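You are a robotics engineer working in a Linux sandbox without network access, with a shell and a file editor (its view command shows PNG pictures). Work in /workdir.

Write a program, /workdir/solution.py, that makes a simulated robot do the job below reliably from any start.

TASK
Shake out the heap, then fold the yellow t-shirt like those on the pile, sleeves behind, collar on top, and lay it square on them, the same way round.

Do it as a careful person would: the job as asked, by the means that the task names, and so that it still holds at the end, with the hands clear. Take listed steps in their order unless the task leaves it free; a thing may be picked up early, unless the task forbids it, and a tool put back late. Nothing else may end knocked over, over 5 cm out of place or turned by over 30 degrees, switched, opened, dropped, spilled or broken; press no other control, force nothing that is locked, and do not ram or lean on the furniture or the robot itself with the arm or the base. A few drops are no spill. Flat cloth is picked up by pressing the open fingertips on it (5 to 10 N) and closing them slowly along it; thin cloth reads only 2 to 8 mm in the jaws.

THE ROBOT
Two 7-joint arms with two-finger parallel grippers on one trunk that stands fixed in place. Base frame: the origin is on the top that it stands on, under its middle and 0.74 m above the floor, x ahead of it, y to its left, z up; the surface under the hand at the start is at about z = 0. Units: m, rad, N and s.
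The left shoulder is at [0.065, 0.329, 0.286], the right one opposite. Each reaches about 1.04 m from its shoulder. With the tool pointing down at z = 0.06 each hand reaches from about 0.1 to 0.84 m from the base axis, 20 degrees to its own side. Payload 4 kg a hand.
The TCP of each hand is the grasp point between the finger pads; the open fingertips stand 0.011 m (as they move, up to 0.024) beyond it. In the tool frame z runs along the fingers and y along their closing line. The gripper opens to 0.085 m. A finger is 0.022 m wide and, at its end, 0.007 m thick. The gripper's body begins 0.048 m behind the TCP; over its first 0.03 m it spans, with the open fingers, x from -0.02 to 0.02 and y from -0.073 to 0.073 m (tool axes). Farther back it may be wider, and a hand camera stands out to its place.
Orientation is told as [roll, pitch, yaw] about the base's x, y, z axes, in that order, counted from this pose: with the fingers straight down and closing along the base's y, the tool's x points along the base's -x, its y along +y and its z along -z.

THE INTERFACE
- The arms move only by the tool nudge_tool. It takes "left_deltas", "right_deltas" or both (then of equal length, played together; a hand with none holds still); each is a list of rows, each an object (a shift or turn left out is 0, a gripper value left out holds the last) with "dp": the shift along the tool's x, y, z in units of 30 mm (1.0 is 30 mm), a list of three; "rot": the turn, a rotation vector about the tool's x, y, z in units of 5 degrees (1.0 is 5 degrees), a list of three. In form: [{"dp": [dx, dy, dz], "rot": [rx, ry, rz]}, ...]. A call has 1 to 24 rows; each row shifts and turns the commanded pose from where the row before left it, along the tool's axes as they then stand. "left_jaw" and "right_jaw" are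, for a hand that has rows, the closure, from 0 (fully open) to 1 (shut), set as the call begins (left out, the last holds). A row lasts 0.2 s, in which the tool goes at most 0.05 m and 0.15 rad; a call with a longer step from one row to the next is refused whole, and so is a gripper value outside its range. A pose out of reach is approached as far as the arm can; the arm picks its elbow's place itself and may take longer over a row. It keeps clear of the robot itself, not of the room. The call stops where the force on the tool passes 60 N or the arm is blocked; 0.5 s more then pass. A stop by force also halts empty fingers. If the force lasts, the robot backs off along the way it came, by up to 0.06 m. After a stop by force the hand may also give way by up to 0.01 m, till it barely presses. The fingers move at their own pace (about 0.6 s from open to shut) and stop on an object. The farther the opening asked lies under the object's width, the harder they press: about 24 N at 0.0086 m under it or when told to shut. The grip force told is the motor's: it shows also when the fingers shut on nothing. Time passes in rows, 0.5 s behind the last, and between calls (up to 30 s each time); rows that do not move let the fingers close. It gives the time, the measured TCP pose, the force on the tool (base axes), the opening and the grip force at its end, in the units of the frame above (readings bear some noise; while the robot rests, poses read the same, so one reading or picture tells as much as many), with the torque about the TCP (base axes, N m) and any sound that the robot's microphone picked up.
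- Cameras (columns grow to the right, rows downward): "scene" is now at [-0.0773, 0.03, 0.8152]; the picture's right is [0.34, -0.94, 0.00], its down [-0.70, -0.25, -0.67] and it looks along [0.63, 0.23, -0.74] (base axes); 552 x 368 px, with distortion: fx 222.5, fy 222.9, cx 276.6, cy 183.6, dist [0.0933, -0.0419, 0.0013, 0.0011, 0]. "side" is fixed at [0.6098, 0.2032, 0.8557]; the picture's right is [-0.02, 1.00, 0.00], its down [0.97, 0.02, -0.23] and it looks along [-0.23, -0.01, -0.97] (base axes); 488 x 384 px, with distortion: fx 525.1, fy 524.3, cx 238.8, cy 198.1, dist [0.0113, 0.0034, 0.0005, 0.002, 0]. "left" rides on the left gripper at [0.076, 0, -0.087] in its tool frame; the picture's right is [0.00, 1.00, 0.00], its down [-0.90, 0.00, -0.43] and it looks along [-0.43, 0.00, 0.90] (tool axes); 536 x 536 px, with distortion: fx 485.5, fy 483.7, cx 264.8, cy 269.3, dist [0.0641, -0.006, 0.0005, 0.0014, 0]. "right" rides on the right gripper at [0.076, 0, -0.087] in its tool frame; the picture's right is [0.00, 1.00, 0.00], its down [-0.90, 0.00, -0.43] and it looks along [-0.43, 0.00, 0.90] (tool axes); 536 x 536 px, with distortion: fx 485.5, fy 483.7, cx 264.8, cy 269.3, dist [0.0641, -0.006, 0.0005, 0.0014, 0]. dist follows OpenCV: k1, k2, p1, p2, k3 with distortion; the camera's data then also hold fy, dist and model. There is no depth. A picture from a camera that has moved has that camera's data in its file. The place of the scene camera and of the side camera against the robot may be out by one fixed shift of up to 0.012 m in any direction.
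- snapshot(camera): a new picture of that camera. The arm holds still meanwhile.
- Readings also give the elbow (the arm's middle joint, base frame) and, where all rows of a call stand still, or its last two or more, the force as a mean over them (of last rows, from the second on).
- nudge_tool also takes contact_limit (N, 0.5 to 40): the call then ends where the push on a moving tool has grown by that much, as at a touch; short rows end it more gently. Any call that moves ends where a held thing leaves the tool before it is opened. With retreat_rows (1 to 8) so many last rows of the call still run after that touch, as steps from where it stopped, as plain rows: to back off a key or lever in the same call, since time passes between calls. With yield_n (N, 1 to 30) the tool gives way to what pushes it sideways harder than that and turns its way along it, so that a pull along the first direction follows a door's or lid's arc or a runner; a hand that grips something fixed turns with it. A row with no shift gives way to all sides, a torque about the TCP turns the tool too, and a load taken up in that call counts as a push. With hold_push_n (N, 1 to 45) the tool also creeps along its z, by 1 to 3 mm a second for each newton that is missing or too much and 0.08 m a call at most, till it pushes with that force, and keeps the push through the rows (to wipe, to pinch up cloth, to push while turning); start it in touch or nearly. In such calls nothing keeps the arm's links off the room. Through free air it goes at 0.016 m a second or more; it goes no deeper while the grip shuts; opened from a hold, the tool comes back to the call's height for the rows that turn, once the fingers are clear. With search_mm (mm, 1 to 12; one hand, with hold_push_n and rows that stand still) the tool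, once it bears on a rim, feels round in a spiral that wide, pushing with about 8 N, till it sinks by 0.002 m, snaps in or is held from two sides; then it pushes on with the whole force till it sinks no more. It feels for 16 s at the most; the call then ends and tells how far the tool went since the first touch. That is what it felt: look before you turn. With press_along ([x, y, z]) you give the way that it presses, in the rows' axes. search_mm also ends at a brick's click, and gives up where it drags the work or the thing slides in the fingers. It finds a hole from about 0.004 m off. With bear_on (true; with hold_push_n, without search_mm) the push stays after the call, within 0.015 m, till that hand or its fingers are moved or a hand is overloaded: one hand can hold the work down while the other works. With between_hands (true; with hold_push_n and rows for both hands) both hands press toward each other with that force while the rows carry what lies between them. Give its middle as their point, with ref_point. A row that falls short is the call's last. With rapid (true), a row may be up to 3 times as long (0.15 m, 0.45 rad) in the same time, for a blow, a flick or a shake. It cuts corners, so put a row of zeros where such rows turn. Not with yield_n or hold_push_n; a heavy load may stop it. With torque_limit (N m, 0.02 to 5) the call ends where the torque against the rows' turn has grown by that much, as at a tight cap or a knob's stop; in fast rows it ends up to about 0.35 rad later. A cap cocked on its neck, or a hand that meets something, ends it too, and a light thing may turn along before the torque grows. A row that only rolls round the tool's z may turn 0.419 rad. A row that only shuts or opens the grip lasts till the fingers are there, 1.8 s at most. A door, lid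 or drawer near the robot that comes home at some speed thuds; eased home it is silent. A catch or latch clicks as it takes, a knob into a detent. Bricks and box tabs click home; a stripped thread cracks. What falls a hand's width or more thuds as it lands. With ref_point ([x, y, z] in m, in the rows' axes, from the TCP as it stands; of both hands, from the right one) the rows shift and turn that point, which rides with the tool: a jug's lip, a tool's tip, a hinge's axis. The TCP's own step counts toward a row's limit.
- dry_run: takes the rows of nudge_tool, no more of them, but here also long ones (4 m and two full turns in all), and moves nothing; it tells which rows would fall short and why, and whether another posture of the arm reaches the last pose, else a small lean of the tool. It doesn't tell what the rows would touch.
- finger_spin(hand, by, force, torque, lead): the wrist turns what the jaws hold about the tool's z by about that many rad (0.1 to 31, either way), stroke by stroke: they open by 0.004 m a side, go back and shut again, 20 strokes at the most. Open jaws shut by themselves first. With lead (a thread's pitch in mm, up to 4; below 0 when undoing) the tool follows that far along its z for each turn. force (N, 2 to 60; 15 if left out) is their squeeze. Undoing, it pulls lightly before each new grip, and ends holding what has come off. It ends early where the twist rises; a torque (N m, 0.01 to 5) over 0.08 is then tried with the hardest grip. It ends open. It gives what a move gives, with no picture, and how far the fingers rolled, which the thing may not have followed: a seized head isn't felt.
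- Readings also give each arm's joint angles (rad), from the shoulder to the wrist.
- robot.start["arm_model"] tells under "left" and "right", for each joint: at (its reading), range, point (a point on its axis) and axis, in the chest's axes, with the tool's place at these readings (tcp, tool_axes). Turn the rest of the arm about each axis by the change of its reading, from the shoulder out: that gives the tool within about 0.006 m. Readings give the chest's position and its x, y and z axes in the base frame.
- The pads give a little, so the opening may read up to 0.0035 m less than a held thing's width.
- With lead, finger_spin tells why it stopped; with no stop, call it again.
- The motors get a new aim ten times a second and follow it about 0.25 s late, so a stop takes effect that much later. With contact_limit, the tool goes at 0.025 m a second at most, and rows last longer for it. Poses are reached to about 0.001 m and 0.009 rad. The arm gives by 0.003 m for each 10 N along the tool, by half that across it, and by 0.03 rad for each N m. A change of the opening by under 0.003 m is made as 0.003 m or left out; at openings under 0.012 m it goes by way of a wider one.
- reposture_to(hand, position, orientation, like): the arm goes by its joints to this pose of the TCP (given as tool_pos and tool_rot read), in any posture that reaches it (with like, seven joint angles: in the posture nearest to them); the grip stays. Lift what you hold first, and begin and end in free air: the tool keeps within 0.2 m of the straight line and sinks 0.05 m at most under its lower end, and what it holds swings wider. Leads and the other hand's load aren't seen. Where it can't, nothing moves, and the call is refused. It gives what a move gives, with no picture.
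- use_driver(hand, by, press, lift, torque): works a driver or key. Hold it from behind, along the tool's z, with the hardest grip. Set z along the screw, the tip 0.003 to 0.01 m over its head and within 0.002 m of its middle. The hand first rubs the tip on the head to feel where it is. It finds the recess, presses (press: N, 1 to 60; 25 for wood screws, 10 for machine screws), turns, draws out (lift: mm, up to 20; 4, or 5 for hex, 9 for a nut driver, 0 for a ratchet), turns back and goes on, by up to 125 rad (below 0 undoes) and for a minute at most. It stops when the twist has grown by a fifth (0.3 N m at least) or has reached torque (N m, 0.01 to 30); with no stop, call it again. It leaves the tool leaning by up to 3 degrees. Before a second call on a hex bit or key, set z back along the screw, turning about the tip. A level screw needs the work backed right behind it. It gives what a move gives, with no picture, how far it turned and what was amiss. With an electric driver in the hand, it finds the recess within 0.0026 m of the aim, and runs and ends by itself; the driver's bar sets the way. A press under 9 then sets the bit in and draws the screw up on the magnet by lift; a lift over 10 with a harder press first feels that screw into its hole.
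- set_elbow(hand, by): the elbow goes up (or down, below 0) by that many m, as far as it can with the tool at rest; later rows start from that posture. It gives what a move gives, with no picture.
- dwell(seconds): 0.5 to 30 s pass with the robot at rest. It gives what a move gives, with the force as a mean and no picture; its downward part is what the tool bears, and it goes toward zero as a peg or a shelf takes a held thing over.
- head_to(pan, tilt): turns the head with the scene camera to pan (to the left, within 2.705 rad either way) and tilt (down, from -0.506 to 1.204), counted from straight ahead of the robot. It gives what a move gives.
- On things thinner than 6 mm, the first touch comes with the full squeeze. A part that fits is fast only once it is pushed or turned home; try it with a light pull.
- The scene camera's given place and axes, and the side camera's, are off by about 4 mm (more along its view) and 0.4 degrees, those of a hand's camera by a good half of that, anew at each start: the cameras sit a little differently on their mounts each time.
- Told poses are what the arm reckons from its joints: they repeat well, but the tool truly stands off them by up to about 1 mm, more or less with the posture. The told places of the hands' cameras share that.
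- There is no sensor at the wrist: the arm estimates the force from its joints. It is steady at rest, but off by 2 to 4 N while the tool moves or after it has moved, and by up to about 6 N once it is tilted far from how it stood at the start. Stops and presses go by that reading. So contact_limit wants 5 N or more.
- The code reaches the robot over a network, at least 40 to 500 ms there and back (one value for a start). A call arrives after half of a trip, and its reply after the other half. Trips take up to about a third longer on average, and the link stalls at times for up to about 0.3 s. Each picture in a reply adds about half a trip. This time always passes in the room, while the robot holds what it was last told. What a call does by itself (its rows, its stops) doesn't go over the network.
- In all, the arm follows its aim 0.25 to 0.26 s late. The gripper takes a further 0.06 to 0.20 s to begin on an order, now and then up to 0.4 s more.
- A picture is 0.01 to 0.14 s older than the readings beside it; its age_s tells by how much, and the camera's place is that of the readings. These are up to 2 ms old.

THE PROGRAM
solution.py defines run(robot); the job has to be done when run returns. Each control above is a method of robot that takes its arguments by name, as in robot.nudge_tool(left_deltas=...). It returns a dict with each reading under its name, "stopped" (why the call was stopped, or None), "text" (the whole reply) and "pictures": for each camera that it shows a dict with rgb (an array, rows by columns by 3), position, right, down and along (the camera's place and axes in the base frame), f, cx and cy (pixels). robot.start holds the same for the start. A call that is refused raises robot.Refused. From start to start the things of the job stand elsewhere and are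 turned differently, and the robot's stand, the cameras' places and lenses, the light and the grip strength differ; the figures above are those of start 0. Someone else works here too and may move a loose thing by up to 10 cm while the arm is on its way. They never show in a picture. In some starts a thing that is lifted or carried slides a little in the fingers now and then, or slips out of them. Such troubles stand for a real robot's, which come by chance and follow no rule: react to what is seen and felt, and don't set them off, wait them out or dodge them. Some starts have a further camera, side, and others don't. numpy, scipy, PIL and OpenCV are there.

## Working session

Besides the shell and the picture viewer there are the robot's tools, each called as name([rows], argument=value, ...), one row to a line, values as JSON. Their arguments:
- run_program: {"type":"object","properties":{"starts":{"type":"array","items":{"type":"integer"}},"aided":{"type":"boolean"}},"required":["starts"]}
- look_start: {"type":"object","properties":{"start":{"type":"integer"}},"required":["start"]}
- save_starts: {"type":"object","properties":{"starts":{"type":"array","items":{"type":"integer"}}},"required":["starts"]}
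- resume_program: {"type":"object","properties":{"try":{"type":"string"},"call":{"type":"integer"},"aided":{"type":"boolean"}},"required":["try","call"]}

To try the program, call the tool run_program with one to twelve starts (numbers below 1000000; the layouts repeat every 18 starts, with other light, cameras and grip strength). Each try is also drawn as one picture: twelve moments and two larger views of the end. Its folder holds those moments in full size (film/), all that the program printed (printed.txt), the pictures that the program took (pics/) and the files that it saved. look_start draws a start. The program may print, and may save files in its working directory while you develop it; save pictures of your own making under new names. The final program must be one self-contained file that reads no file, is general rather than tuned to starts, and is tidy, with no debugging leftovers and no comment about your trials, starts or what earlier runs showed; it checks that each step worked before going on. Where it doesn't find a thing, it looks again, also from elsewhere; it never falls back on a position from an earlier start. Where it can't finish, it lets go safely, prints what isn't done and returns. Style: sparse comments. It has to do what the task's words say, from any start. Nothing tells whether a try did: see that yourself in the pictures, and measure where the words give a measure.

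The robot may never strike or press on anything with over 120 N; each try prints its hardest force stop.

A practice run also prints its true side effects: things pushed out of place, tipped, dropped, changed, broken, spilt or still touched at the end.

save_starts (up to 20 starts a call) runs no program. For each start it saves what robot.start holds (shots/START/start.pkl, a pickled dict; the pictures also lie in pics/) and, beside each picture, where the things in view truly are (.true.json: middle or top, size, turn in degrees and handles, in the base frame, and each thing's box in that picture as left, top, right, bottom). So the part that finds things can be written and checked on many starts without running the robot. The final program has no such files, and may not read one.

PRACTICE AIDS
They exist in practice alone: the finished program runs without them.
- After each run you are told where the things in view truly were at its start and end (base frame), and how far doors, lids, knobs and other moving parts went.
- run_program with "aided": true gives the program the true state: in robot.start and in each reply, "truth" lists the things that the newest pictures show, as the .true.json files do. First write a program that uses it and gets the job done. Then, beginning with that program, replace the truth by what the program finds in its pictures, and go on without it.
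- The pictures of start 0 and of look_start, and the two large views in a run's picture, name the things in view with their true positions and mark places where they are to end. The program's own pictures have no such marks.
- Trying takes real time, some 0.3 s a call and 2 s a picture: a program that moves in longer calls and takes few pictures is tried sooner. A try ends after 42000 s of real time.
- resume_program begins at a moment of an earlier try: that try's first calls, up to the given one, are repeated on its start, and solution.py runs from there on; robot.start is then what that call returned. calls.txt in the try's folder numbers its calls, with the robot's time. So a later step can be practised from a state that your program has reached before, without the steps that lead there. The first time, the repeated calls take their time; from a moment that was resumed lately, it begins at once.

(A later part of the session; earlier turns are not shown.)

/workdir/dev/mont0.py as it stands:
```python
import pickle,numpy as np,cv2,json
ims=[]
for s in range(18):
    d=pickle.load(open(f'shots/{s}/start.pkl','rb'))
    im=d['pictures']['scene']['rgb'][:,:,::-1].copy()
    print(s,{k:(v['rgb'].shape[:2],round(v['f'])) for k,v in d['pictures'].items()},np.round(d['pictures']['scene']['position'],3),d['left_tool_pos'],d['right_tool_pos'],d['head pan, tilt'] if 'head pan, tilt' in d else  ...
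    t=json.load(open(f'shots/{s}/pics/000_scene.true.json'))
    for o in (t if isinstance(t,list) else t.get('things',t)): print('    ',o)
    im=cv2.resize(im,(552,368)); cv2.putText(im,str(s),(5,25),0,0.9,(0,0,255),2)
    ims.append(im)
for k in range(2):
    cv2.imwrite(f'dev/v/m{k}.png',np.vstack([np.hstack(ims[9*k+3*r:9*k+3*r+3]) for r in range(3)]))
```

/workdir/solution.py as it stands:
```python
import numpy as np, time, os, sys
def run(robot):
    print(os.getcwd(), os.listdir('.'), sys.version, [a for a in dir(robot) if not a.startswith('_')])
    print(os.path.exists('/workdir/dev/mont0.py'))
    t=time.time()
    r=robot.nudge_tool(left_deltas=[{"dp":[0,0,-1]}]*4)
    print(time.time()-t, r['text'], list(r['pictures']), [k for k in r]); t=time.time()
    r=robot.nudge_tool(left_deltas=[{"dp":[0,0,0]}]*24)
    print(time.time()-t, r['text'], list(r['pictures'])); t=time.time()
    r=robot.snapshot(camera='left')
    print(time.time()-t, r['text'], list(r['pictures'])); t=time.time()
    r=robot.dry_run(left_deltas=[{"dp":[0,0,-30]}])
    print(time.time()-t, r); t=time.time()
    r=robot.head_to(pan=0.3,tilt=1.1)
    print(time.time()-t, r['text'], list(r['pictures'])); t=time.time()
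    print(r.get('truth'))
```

```bash
cd /workdir; ls -R runs | head -60; cat runs/002_start0/calls.txt; grep -v "^left_\|^right_\|^chest" runs/002_start0/printed.txt | cut -c1-900
```

```text
runs:
002_start0

runs/002_start0:
calls.txt
film
film.png
pics
printed.txt
solution.py

runs/002_start0/film:
00_0s.png
01_0s.png
02_0s.png
03_7s.png
04_7s.png
05_7s.png
06_7s.png
07_7s.png
08_7s.png
09_9s.png
10_9s.png
11_9s.png

runs/002_start0/pics:
000_left.json
000_left.png
000_right.json
000_right.png
000_scene.json
000_scene.png
000_side.json
000_side.png
004_left.json
004_left.png
1 1.4 s nudge_tool
2 6.9 s nudge_tool
3 7.1 s snapshot
4 7.3 s dry_run
5 8.7 s head_to
/workdir/runs/002_start0 ['.link', 'solution.py', 'printed.txt', 'pics'] 3.13.15 (main, Aug  5 2026, 12:25:43) [GCC 15.3.0] ['Refused', 'start']
True
3.184056043624878 time: 1.4
left joints allow a turn about the tool's z of: [0.698, -6.283]
head pan, tilt: [0.347, 0.833] [] ['stopped', 'text', 'time', 'left_tool_pos', 'left_tool_rot', 'left_force', 'left_torque', 'left_grip_width', 'left_finger_force', 'left_joint angles', 'left_elbow', 'right_tool_pos', 'right_tool_rot', 'right_force', 'right_torque', 'right_grip_width', 'right_finger_force', 'right_joint angles', 'right_elbow', "left joints allow a turn about the tool's z of", 'chest position', 'chest axes', 'head pan, tilt', 'truth', 'pictures']
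10.917276859283447 time: 6.9
left joints allow a turn about the tool's z of: [0.698, -6.283]
head pan, tilt: [0.347, 0.833] []
2.9626212120056152 taken ['left']
0.8148171901702881 {'stopped': None, 'text': 'left hand would fall short: row 1 (row 1: joint 6, 7 at its end (1 is at the shoulder); short by 0.78 m and 0.017 rad; no clear posture reaches the last pose from here)', 'left hand would fall short': 'row 1 (row 1: joint 6, 7 at its end (1 is at the shoulder); short by 0.78 m and 0.017 rad; no clear posture reaches the last pose from here)', 'truth': [{'name': 'yellow t-shirt', 'centre': [0.596, 0.236, 0.032], 'corners': [[0.7, 0.207, 0.002], [0.511, 0.325, 0.003], [0.488, 0.272, 0.004], [0.66, 0.127, 0.008]], 'top_z': 0.111, 'own_corners': [[0.518, 0.221, 0.001], [0.588, 0.239, 0.001], [0.659, 0.146, 0.001], [0.53, 0.305, 0.001]], 'lies_open': 0.21, 'neck': [0.682, 0.226, 0.005]}, {'name': 'folded blue t-shirt', 'centre': [0.349, -0.026, 0.041], 'size': [0.189, 0.229, 0.021], 'yaw': -63.0, 'tilt': 0, 'foot_top_z': [0.031, 0.052]}, {'name': 
2.5818519592285156 time: 8.7
head pan, tilt: [0.302, 1.101] []
[{'name': 'yellow t-shirt', 'centre': [0.596, 0.236, 0.032], 'corners': [[0.7, 0.207, 0.002], [0.511, 0.325, 0.003], [0.488, 0.272, 0.004], [0.66, 0.127, 0.008]], 'top_z': 0.111, 'own_corners': [[0.518, 0.221, 0.001], [0.588, 0.239, 0.001], [0.659, 0.146, 0.001], [0.53, 0.305, 0.001]], 'lies_open': 0.21, 'neck': [0.682, 0.226, 0.005]}, {'name': 'folded blue t-shirt', 'centre': [0.349, -0.026, 0.041], 'size': [0.189, 0.229, 0.021], 'yaw': -63.0, 'tilt': 0, 'foot_top_z': [0.031, 0.052]}, {'name': 'folded red t-shirt', 'centre': [0.352, -0.033, 0.02], 'size': [0.189, 0.229, 0.021], 'yaw': -65.0, 'tilt': 0, 'foot_top_z': [0.008, 0.032]}, {'name': 'washing board', 'centre':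 [0.351, -0.028, 0.005], 'size': [0.22, 0.27, 0.01], 'yaw': -64.0, 'tilt': 0, 'foot_top_z': [0.0, 0.01]}]
```

View /workdir/runs/002_start0/film.png

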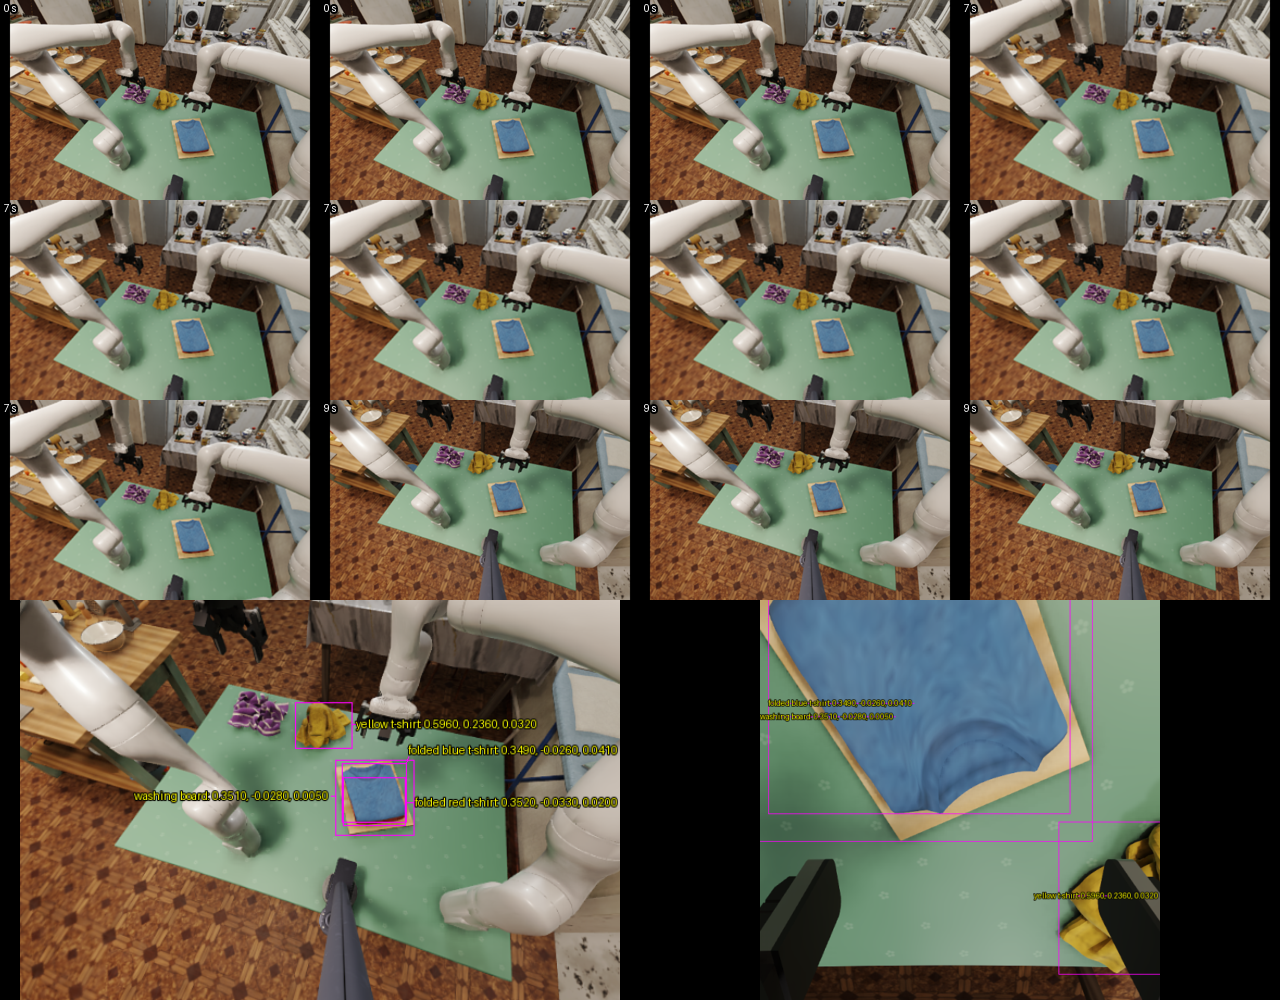

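```bash
cd /workdir; cat > dev/geo.py <<'E'
import numpy as np, cv2
def project(p, P):
    P=np.asarray(P,float)
    d=P-np.asarray(p['position'])
    z=d@np.asarray(p['along']); zz=np.where(z>1e-3,z,np.nan)
    x=d@np.asarray(p['right'])/zz; y=d@np.asarray(p['down'])/zz
    k1,k2,p1,p2,k3=p.get('dist',[0]*5)
    r2=x*x+y*y
    s=1+r2*(k1+r2*(k2+r2*k3))
    s=np.where(r2<2.6,s,np.nan)
    xd=x*s+2*p1*x*y+p2*(r2+2*x*x); yd=y*s+p1*(r2+2*y*y)+2*p2*x*y
    return np.stack([p['f']*xd+p['cx'],p.get('fy',p['f'])*yd+p['cy']],-1)
def ortho(p,x0,x1,y0,y1,res,z=0):
    xs=np.arange(x1,x0,-res); ys=np.arange(y1,y0,-res)
    X,Y=np.meshgrid(xs,ys,indexing='ij')
    uv=np.nan_to_num(project(p,np.stack([X,Y,np.full_like(X,z)],-1)),nan=-10).astype(np.float32)
    return cv2.remap(p['rgb'],uv[...,0],uv[...,1],cv2.INTER_LINEAR)
E
cat > dev/mont1.py <<'E'
import pickle,numpy as np,cv2,json
from geo import *
ims=[]
for s in range(18):
    d=pickle.load(open(f'shots/{s}/start.pkl','rb'))
    im=ortho(d['pictures']['scene'],-0.2,1.0,-0.8,0.8,0.003)[:,:,::-1].copy()
    for x in np.arange(-0.2,1.01,0.2): cv2.line(im,(0,int((1-x)/.003)),(600,int((1-x)/.003)),(255,255,255) if abs(x)<.01 else (90,90,90),1)
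    for y in np.arange(-0.8,.81,0.2): cv2.line(im,(int((.8-y)/.003),0),(int((.8-y)/.003),600),(255,255,255) if abs(y)<.01 else (90,90,90),1)
    cv2.putText(im,str(s),(5,25),0,0.9,(0,0,255),2)
    ims.append(im)
for k in range(2):
    cv2.imwrite(f'dev/v/m{k}.png',np.vstack([np.hstack(ims[9*k+3*r:9*k+3*r+3]) for r in range(3)]))
E
python3 dev/mont1.py
```

```text
(no output)
```

View /workdir/dev/v/m0.png

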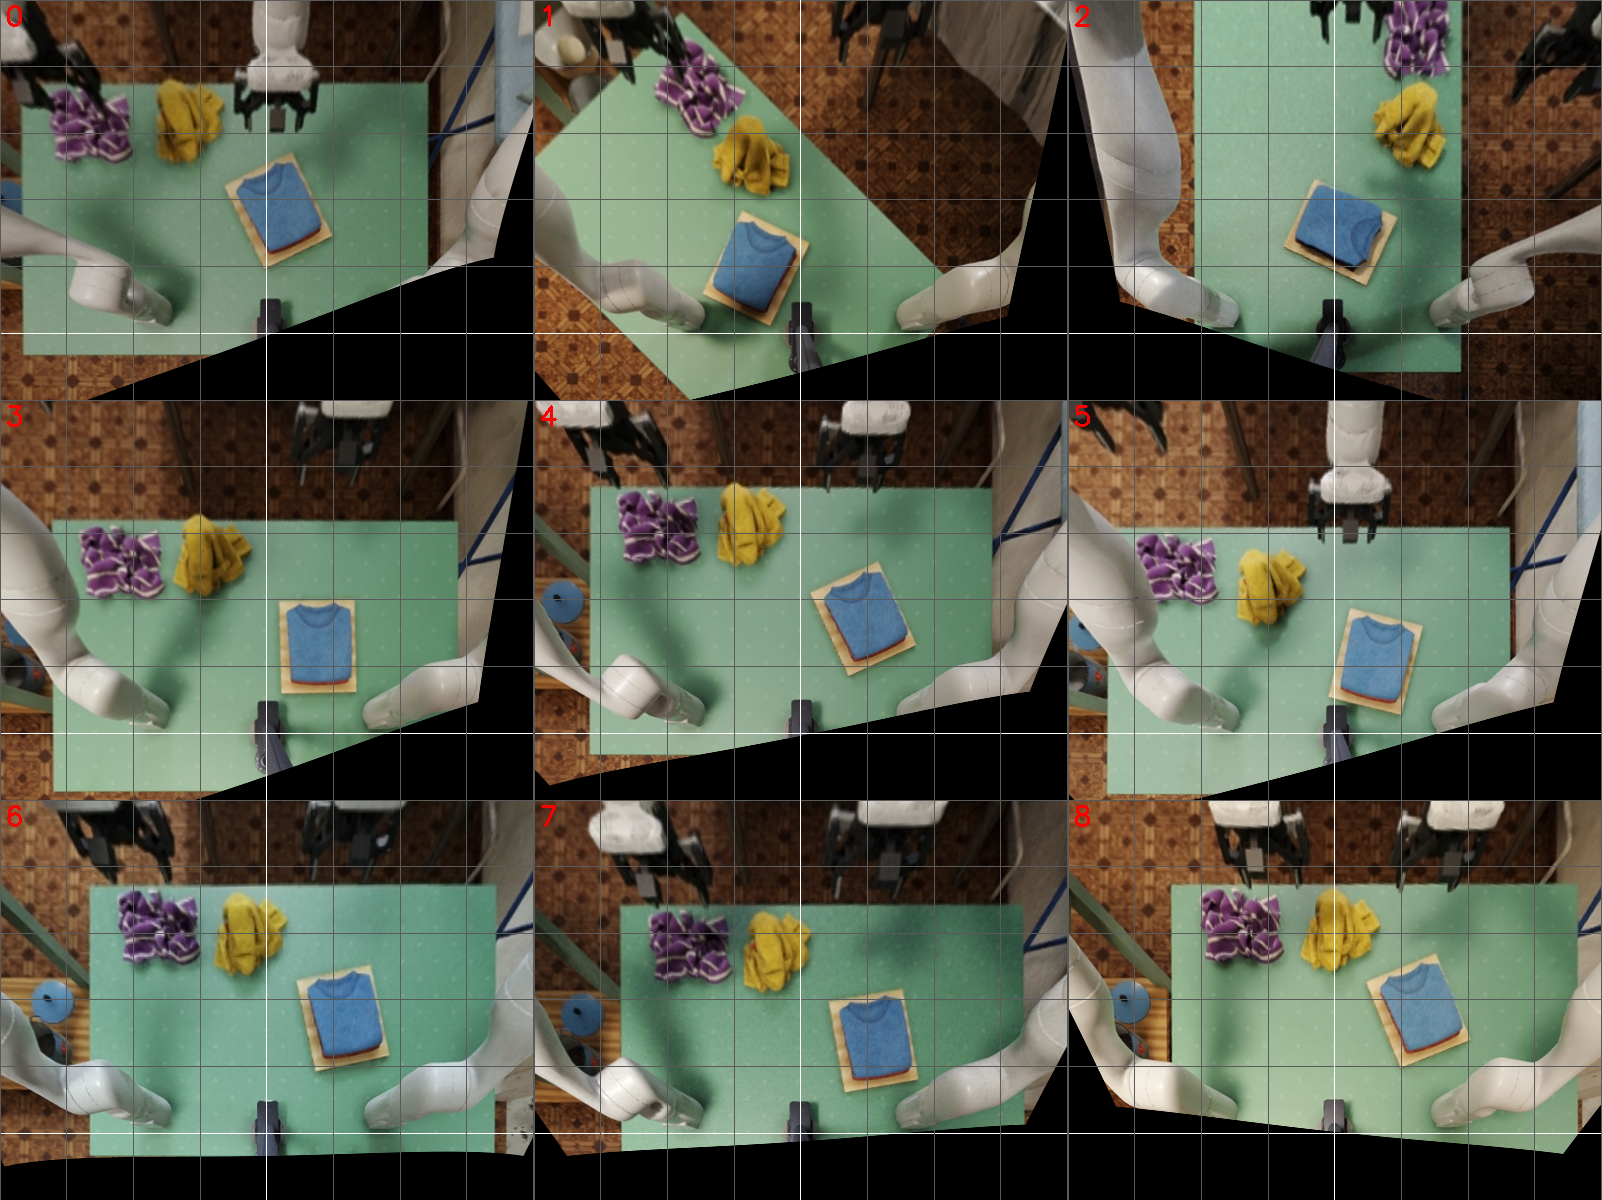

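View /workdir/dev/v/m1.png

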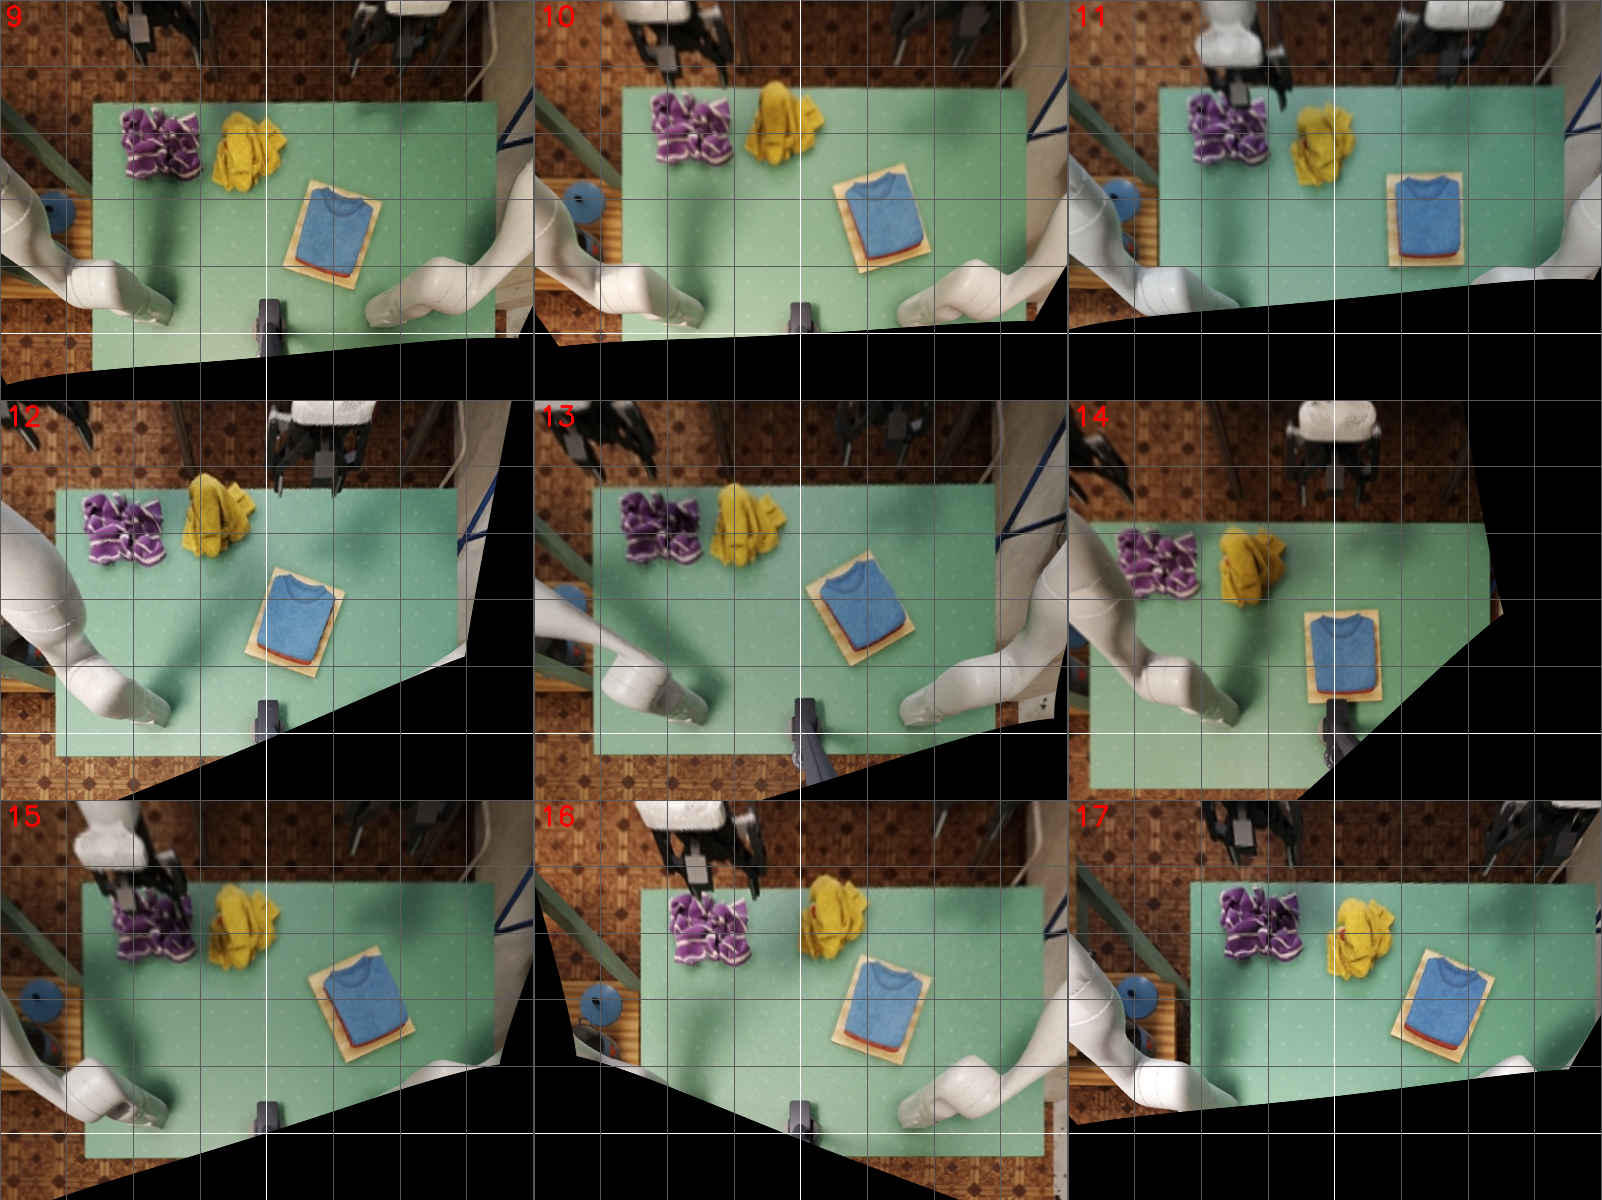

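```bash
cd /workdir; cat > dev/lib.py <<'E'
import math, time
import cv2
import numpy as np
from scipy.spatial.transform import Rotation as Rot

HANDS = ('left', 'right')
DOWN = np.diag([-1.0, 1.0, -1.0])
def V(*a): return np.array(a, float)
def orient(yaw=0.0, pitch=0.0, roll=0.0):
    return Rot.from_euler('xyz', [roll, pitch, yaw]).as_matrix() @ DOWN
def rotvec(R): return Rot.from_matrix(R).as_rotvec()
def rotmat(v): return Rot.from_rotvec(v).as_matrix()
rad = math.radians

class Rig:
    def __init__(s, robot):
        s.robot = robot; s.last = robot.start; s.t0=time.time()
        s.model = robot.start.get('arm_model')
    def pose(s, h):
        r, p, y = s.last[h + '_tool_rot']
        return np.array(s.last[h + '_tool_pos']), orient(y, p, r)
    def pos(s,h): return s.pose(h)[0]
    def log(s, tag=''):
        l = s.last
        print(f"[{l['time']:.1f}|{time.time()-s.t0:.0f}] {tag}", 'STOP '+str(l['stopped']) if l['stopped'] else '', *[f"{h[0]}: p{l[h+'_tool_pos']} r{l[h+'_tool_rot']} F{l[h+'_force']} w{l[h+'_grip_width']} g{l[h+'_finger_force']}" for h in HANDS], flush=True)
    def truth(s):
        for t in s.last.get('truth') or []:
            if 'yellow' in t['name']: print('   truth', {k:v for k,v in t.items() if k not in('name','corners','box')}, flush=True)
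    def play(s, tracks, jaws=None, tag='', **kw):
        n = max(len(t) for t in tracks.values())
        for i in range(0, n, 24):
            args = dict(kw)
            for h, t in tracks.items():
                t = (t + [t[-1]] * n)[i:min(i + 24, n)]
                p, R = s.pose(h); rows = []
                for q, S in t:
                    rows.append({'dp': (R.T @ (q - p) / 0.03).tolist(), 'rot': (rotvec(R.T @ S) / rad(5)).tolist()})
                    p, R = q, S
                args[h + '_deltas'] = rows
                if jaws and h in jaws: args[h + '_jaw'] = jaws[h]
            s.last = s.robot.nudge_tool(**args)
            s.log(tag)
            if s.last['stopped']: break
        return s.last
    def tracks(s, ways, step=0.045, turn=0.135):
        cur = {h: s.pose(h) for h in ways}; out = {h: [] for h in ways}
        for k in range(max(len(w) for w in ways.values())):
            nxt = {}
            for h, w in ways.items():
                g = w[min(k, len(w) - 1)]
                nxt[h] = (np.array(g[0], float), cur[h][1] if g[1] is None else g[1]) if isinstance(g, tuple) else (np.array(g, float), cur[h][1])
            n = max(1, *[math.ceil(max(np.linalg.norm(nxt[h][0] - cur[h][0]) / step, np.linalg.norm(rotvec(cur[h][1].T @ nxt[h][1])) / turn)) for h in ways])
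            for h in ways:
                w = rotvec(cur[h][1].T @ nxt[h][1])
                out[h] += [(cur[h][0] + (nxt[h][0] - cur[h][0]) * i / n, cur[h][1] @ rotmat(w * i / n)) for i in range(1, n + 1)]
            cur = nxt
        return out
    def go(s, left=None, right=None, step=0.045, turn=0.135, **kw):
        ways = {h: (w if isinstance(w, list) else [w]) for h, w in (('left', left), ('right', right)) if w is not None}
        return s.play(s.tracks(ways, step, turn), **kw)
    def jaw(s, n=1, tag='jaw', **kw):
        j = {h: kw.pop(h) for h in HANDS if h in kw}
        args = dict(kw)
        for h, v in j.items():
            args[h + '_deltas'] = [{'dp': [0, 0, 0]}] * n; args[h + '_jaw'] = v
        s.last = s.robot.nudge_tool(**args); s.log(tag)
    def snap(s, cam):
        r = s.robot.snapshot(camera=cam)
        if r.get('truth'): s.last = dict(s.last, truth=r['truth'])
        return r['pictures'][cam]
    def head(s, pan, tilt):
        s.last = s.robot.head_to(pan=pan, tilt=tilt)
    def dwell(s,t):
        s.last = s.robot.dwell(seconds=t); s.log('dwell')
E
cat > dev/e.py <<'E'
def run(robot):
    g=Rig(robot)
    g.go(left=(V(0.62,0.236,0.22),orient(0,rad(25))), right=(V(0.45,-0.3,0.35),orient()))
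    g.snap('left')
    g.go(left=(V(0.596,0.236,0.16),orient()))
    g.go(left=V(0.596,0.236,0.03),step=0.02)
    g.snap('left')
    g.jaw(left=1.0)
    g.go(left=[V(0.596,0.236,0.45),V(0.45,0.2,0.5)])
    g.head(0.3,0.8)
    g.snap('scene'); g.truth()
    g.snap('left'); g.snap('side')
    g.go(right=(V(0.45,-0.2,0.3),orient(rad(-90),rad(65))))
    g.snap('right')
    g.snap('scene'); g.truth()
E
cat dev/lib.py dev/e.py > solution.py
```

```text
(no output)
```

run_program(starts=[0], aided=true)

```text
start 0: the program ran to its end; ended at 20 s after 14 calls; force stops 0; side effects: ws tee is still touched; picture: runs/003_start0/film.png
truly, at the start (base frame, m): yellow t-shirt middle [0.596, 0.236, 0.032], its own corners (two of the hem, then the upper outer ends) [[0.518, 0.221, 0.001], [0.588, 0.239, 0.001], [0.659, 0.146, 0.001], [0.53, 0.305, 0.001]], the middle of its top edge [0.682, 0.226, 0.005], 21% lying open; folded blue t-shirt middle [0.349, -0.026, 0.041], turned -63.0 degrees; folded red t-shirt middle [0.352, -0.033, 0.02], turned -65.0 degrees; washing board middle [0.351, -0.028, 0.005], turned -64.0 degrees; purple towel middle [0.598, 0.523, 0.016], its own corners [[0.53, 0.397, 0.001], [0.693, 0.419, 0.012], [0.653, 0.626, 0.001], [0.509, 0.628, 0.001]], 29% lying open
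truly, at the end (base frame, m): yellow t-shirt middle [0.445, 0.198, 0.456], its own corners (two of the hem, then the upper outer ends) [[0.384, 0.186, 0.403], [0.442, 0.198, 0.462], [0.497, 0.15, 0.399], [0.383, 0.214, 0.303]], the middle of its top edge [0.542, 0.202, 0.428], 13% lying open; folded blue t-shirt middle [0.349, -0.026, 0.041], turned -63.0 degrees; folded red t-shirt middle [0.352, -0.033, 0.02], turned -65.0 degrees; washing board middle [0.351, -0.028, 0.005], turned -64.0 degrees
[2.7|6]   l: p[0.6087, 0.2419, 0.2221] r[0.0, 0.41, 0.0] F[1.2, -0.3, 0.7] w0.0853 g0.1 r: p[0.4498, -0.2999, 0.3498] r[-0.002, 0.002, 0.0] F[0.3, 2.1, 2.9] w0.0853 g0.0
[4.5|14]   l: p[0.5962, 0.2363, 0.1608] r[-0.005, 0.0, 0.0] F[0.9, 0.1, -1.1] w0.0853 g0.1 r: p[0.4498, -0.2994, 0.3496] r[-0.002, 0.002, 0.0] F[0.2, 2.1, 2.8] w0.0853 g0.0
[6.6|42]   l: p[0.5959, 0.2362, 0.0294] r[-0.005, 0.003, 0.0] F[0.9, -0.4, 1.5] w0.0853 g0.0 r: p[0.4497, -0.2995, 0.3498] r[-0.002, 0.002, 0.0] F[0.1, 2.2, 2.8] w0.0853 g0.0
[9.5|153] jaw  l: p[0.5977, 0.237, 0.0349] r[0.0, 0.0, 0.002] F[0.5, 0.8, 8.3] w0.018 g22.2 r: p[0.4497, -0.2995, 0.3498] r[-0.002, 0.002, 0.0] F[0.1, 2.1, 2.9] w0.0853 g0.2
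[13.7|313]   l: p[0.4487, 0.2012, 0.4951] r[-0.003, 0.0, 0.002] F[0.6, -1.1, -0.5] w0.0173 g19.5 r: p[0.4497, -0.2995, 0.3497] r[-0.002, 0.002, 0.0] F[0.2, 2.0, 2.8] w0.0853 g0.0
   truth {'centre': [0.445, 0.198, 0.456], 'top_z': 0.532, 'own_corners': [[0.384, 0.186, 0.403], [0.442, 0.198, 0.462], [0.497, 0.15, 0.399], [0.383, 0.213, 0.303]], 'lies_open': 0.12, 'neck': [0.542, 0.202, 0.428]}
[19.0|470]   l: p[0.4491, 0.2012, 0.4947] r[-0.003, 0.0, 0.002] F[0.5, -0.9, -0.8] w0.0169 g19.9 r: p[0.4509, -0.2011, 0.2998] r[-0.002, 1.136, -1.571] F[-2.8, 0.5, 0.3] w0.0853 g0.0
   truth {'centre': [0.445, 0.198, 0.456], 'top_z': 0.532, 'own_corners': [[0.384, 0.186, 0.403], [0.442, 0.198, 0.462], [0.497, 0.15, 0.399], [0.383, 0.214, 0.304]], 'lies_open': 0.12, 'neck': [0.542, 0.202, 0.428]}
```

```bash
cd /workdir; ls runs/003_start0/pics; cat > dev/mont.py <<'E'
import sys,glob,cv2,numpy as np,os
# usage: mont.py out cols height files...
out,cols,H=sys.argv[1],int(sys.argv[2]),int(sys.argv[3])
ims=[]
for f in sys.argv[4:]:
    im=cv2.imread(f); im=cv2.resize(im,(int(im.shape[1]*H/im.shape[0]),H),interpolation=cv2.INTER_AREA if H<im.shape[0] else cv2.INTER_CUBIC)
    p=f.split('/'); lab=(p[1] if len(p)>2 else '')+' '+p[-1][:-4]
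    cv2.putText(im,lab,(4,14),0,0.45,(0,0,0),3);cv2.putText(im,lab,(4,14),0,0.45,(255,255,255),1); ims.append(im)
rows=[np.hstack(ims[i:i+cols]) for i in range(0,len(ims),cols)]
W=max(r.shape[1] for r in rows)
cv2.imwrite(out,np.vstack([np.pad(r,((0,0),(0,W-r.shape[1]),(0,0))) for r in rows]))
E
python3 dev/mont.py dev/v/a.png 3 480 $(ls runs/003_start0/pics/*.png | grep -v 000_)
```

```text
000_left.json
000_left.png
000_right.json
000_right.png
000_scene.json
000_scene.png
000_side.json
000_side.png
002_left.json
002_left.png
006_left.json
006_left.png
011_scene.json
011_scene.png
012_left.json
012_left.png
013_side.json
013_side.png
015_right.json
015_right.png
016_scene.json
016_scene.png
```

View /workdir/dev/v/a.png

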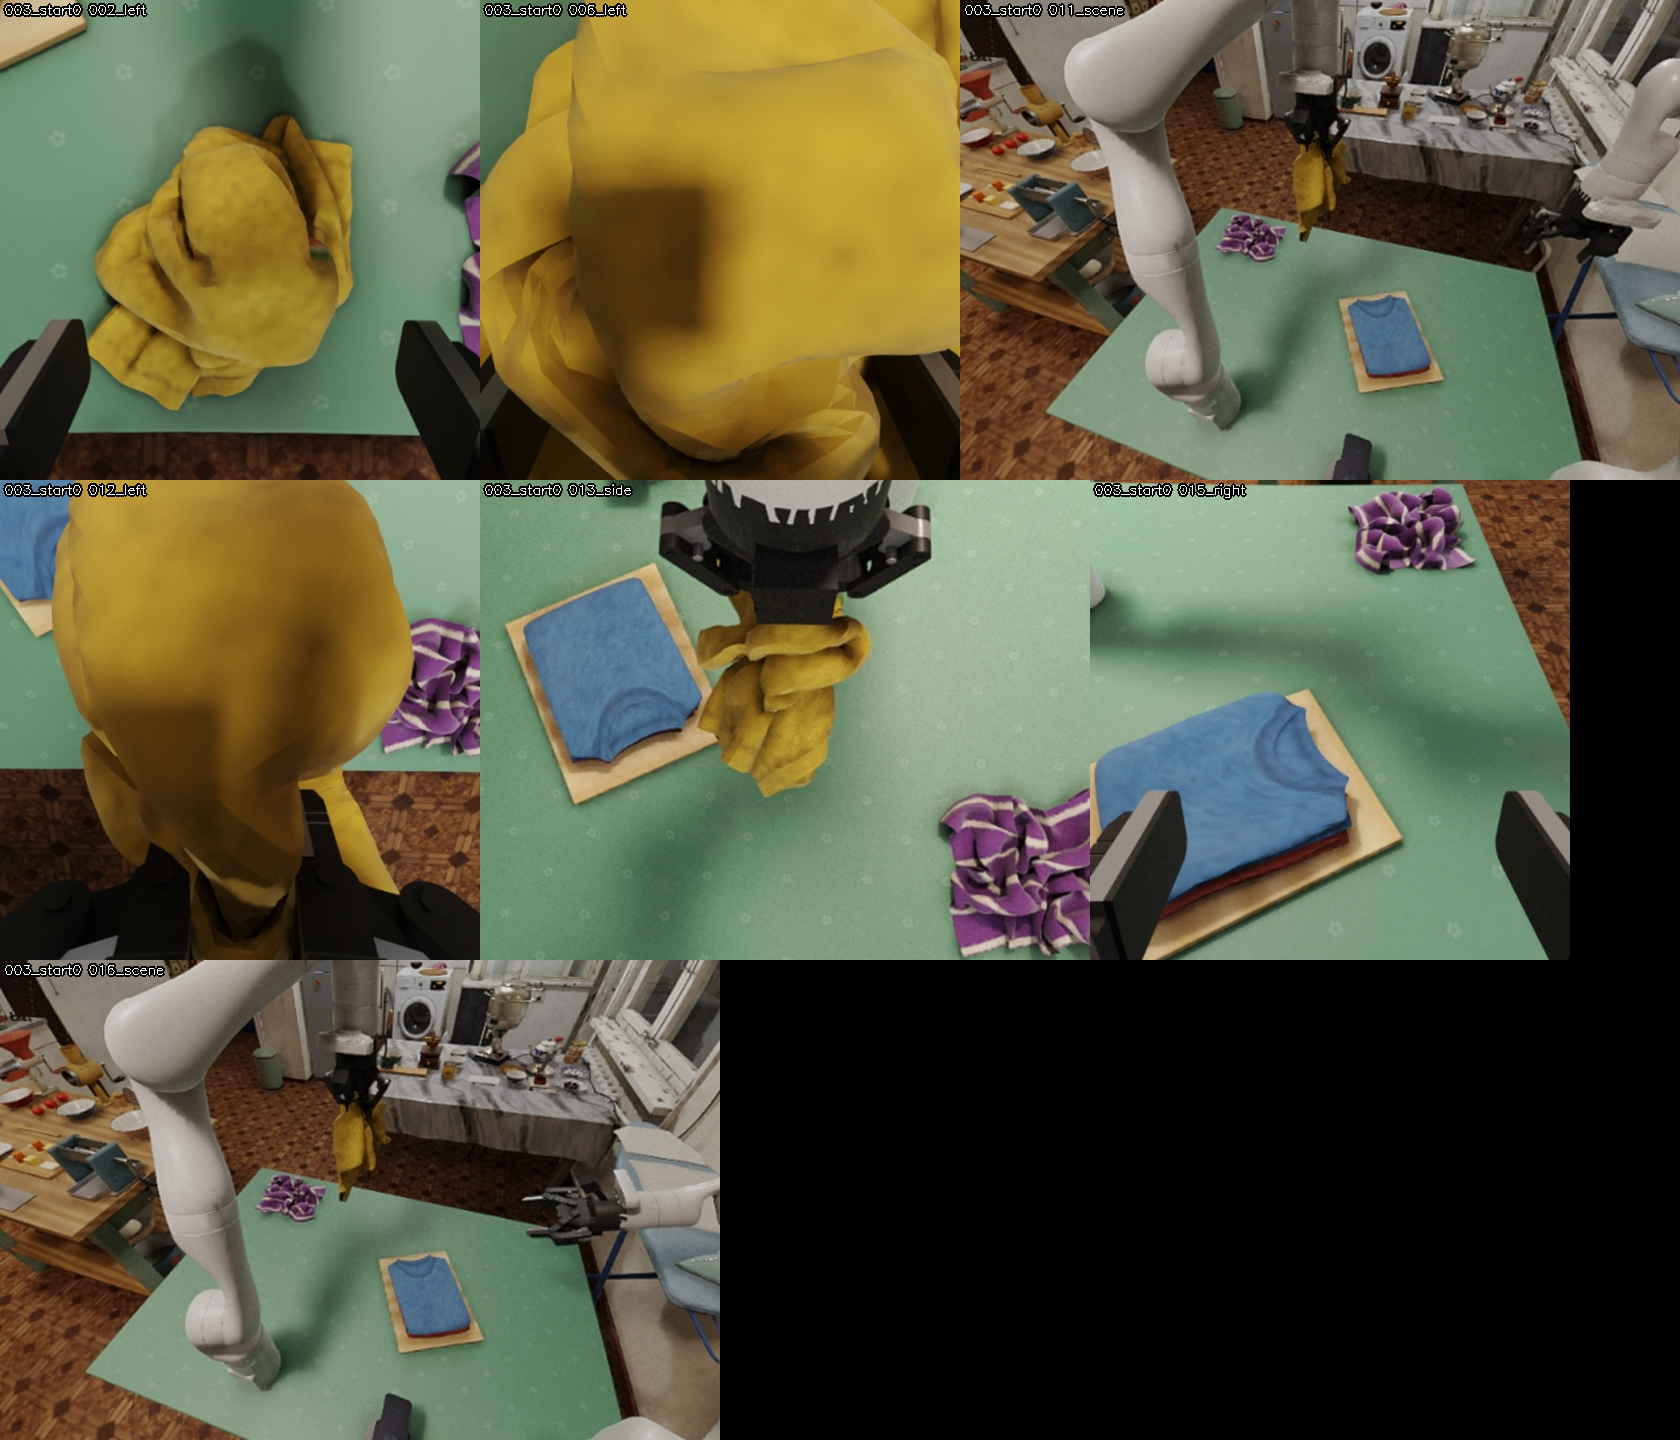

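```bash
cd /workdir; which gcc g++ cc clang tcc rustc go as ld; python3 -c "import numba" ; python3 -c "import cffi"; ls $(python3 -c "import site;print(site.getsitepackages()[0])"); lscpu | head -20; cat > dev/ld.py <<'E'
import json,cv2,numpy as np
def load(f):
    f=f.replace('.png','')
    p=json.load(open(f+'.json'))
    for k in ('position','right','down','along'): p[k]=np.array(p[k])
    p['rgb']=cv2.imread(f+'.png')[:,:,::-1].copy()
    return p
E
cd dev; python3 -c "
from ld import *; from geo import *
p=load('../runs/003_start0/pics/002_left')
im=cv2.resize(p['rgb'][:,:,::-1],None,fx=2,fy=2,interpolation=cv2.INTER_CUBIC)
for i,q in enumerate([[0.518, 0.221, 0.001], [0.588, 0.239, 0.001], [0.659, 0.146, 0.001], [0.53, 0.305, 0.001],[0.682, 0.226, 0.005]]):
    u=project(p,q)*2; cv2.circle(im,tuple(u.astype(int)),5,(255,0,0),-1); cv2.putText(im,str(i),tuple(u.astype(int)+8),0,0.8,(255,0,0),2)
cv2.imwrite('v/a.png',im[200:1000,100:950])
"
```

```text
OpenGL
PIL
__pycache__
absl
absl_py-2.2.2.dist-info
etils
etils-1.12.0.dist-info
fsspec
fsspec-2024.12.0.dist-info
glfw
glfw-2.10.0.dist-info
importlib_resources
importlib_resources-6.4.4.dist-info
mujoco
mujoco-3.10.0.dist-info
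mujoco.libs
numpy
numpy-2.3.5.dist-info
numpy.libs
pillow-12.3.0.dist-info
pillow.libs
pyopengl-3.1.10.dist-info
scipy
scipy-1.16.1.dist-info
scipy.libs
typing_extensions-4.15.0.dist-info
typing_extensions.py
zipp
zipp-3.21.0.dist-infowhich: no gcc in (/usr/local/sbin:/usr/local/bin:/usr/sbin:/usr/bin:/sbin:/bin)
which: no g++ in (/usr/local/sbin:/usr/local/bin:/usr/sbin:/usr/bin:/sbin:/bin)
which: no cc in (/usr/local/sbin:/usr/local/bin:/usr/sbin:/usr/bin:/sbin:/bin)
which: no clang in (/usr/local/sbin:/usr/local/bin:/usr/sbin:/usr/bin:/sbin:/bin)
which: no tcc in (/usr/local/sbin:/usr/local/bin:/usr/sbin:/usr/bin:/sbin:/bin)
which: no rustc in (/usr/local/sbin:/usr/local/bin:/usr/sbin:/usr/bin:/sbin:/bin)
which: no go in (/usr/local/sbin:/usr/local/bin:/usr/sbin:/usr/bin:/sbin:/bin)
which: no as in (/usr/local/sbin:/usr/local/bin:/usr/sbin:/usr/bin:/sbin:/bin)
which: no ld in (/usr/local/sbin:/usr/local/bin:/usr/sbin:/usr/bin:/sbin:/bin)
Traceback (most recent call last):
  File "<string>", line 1, in <module>
    import numba
ModuleNotFoundError: No module named 'numba'
Traceback (most recent call last):
  File "<string>", line 1, in <module>
    import cffi
ModuleNotFoundError: No module named 'cffi'
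bash: lscpu: command not found
```

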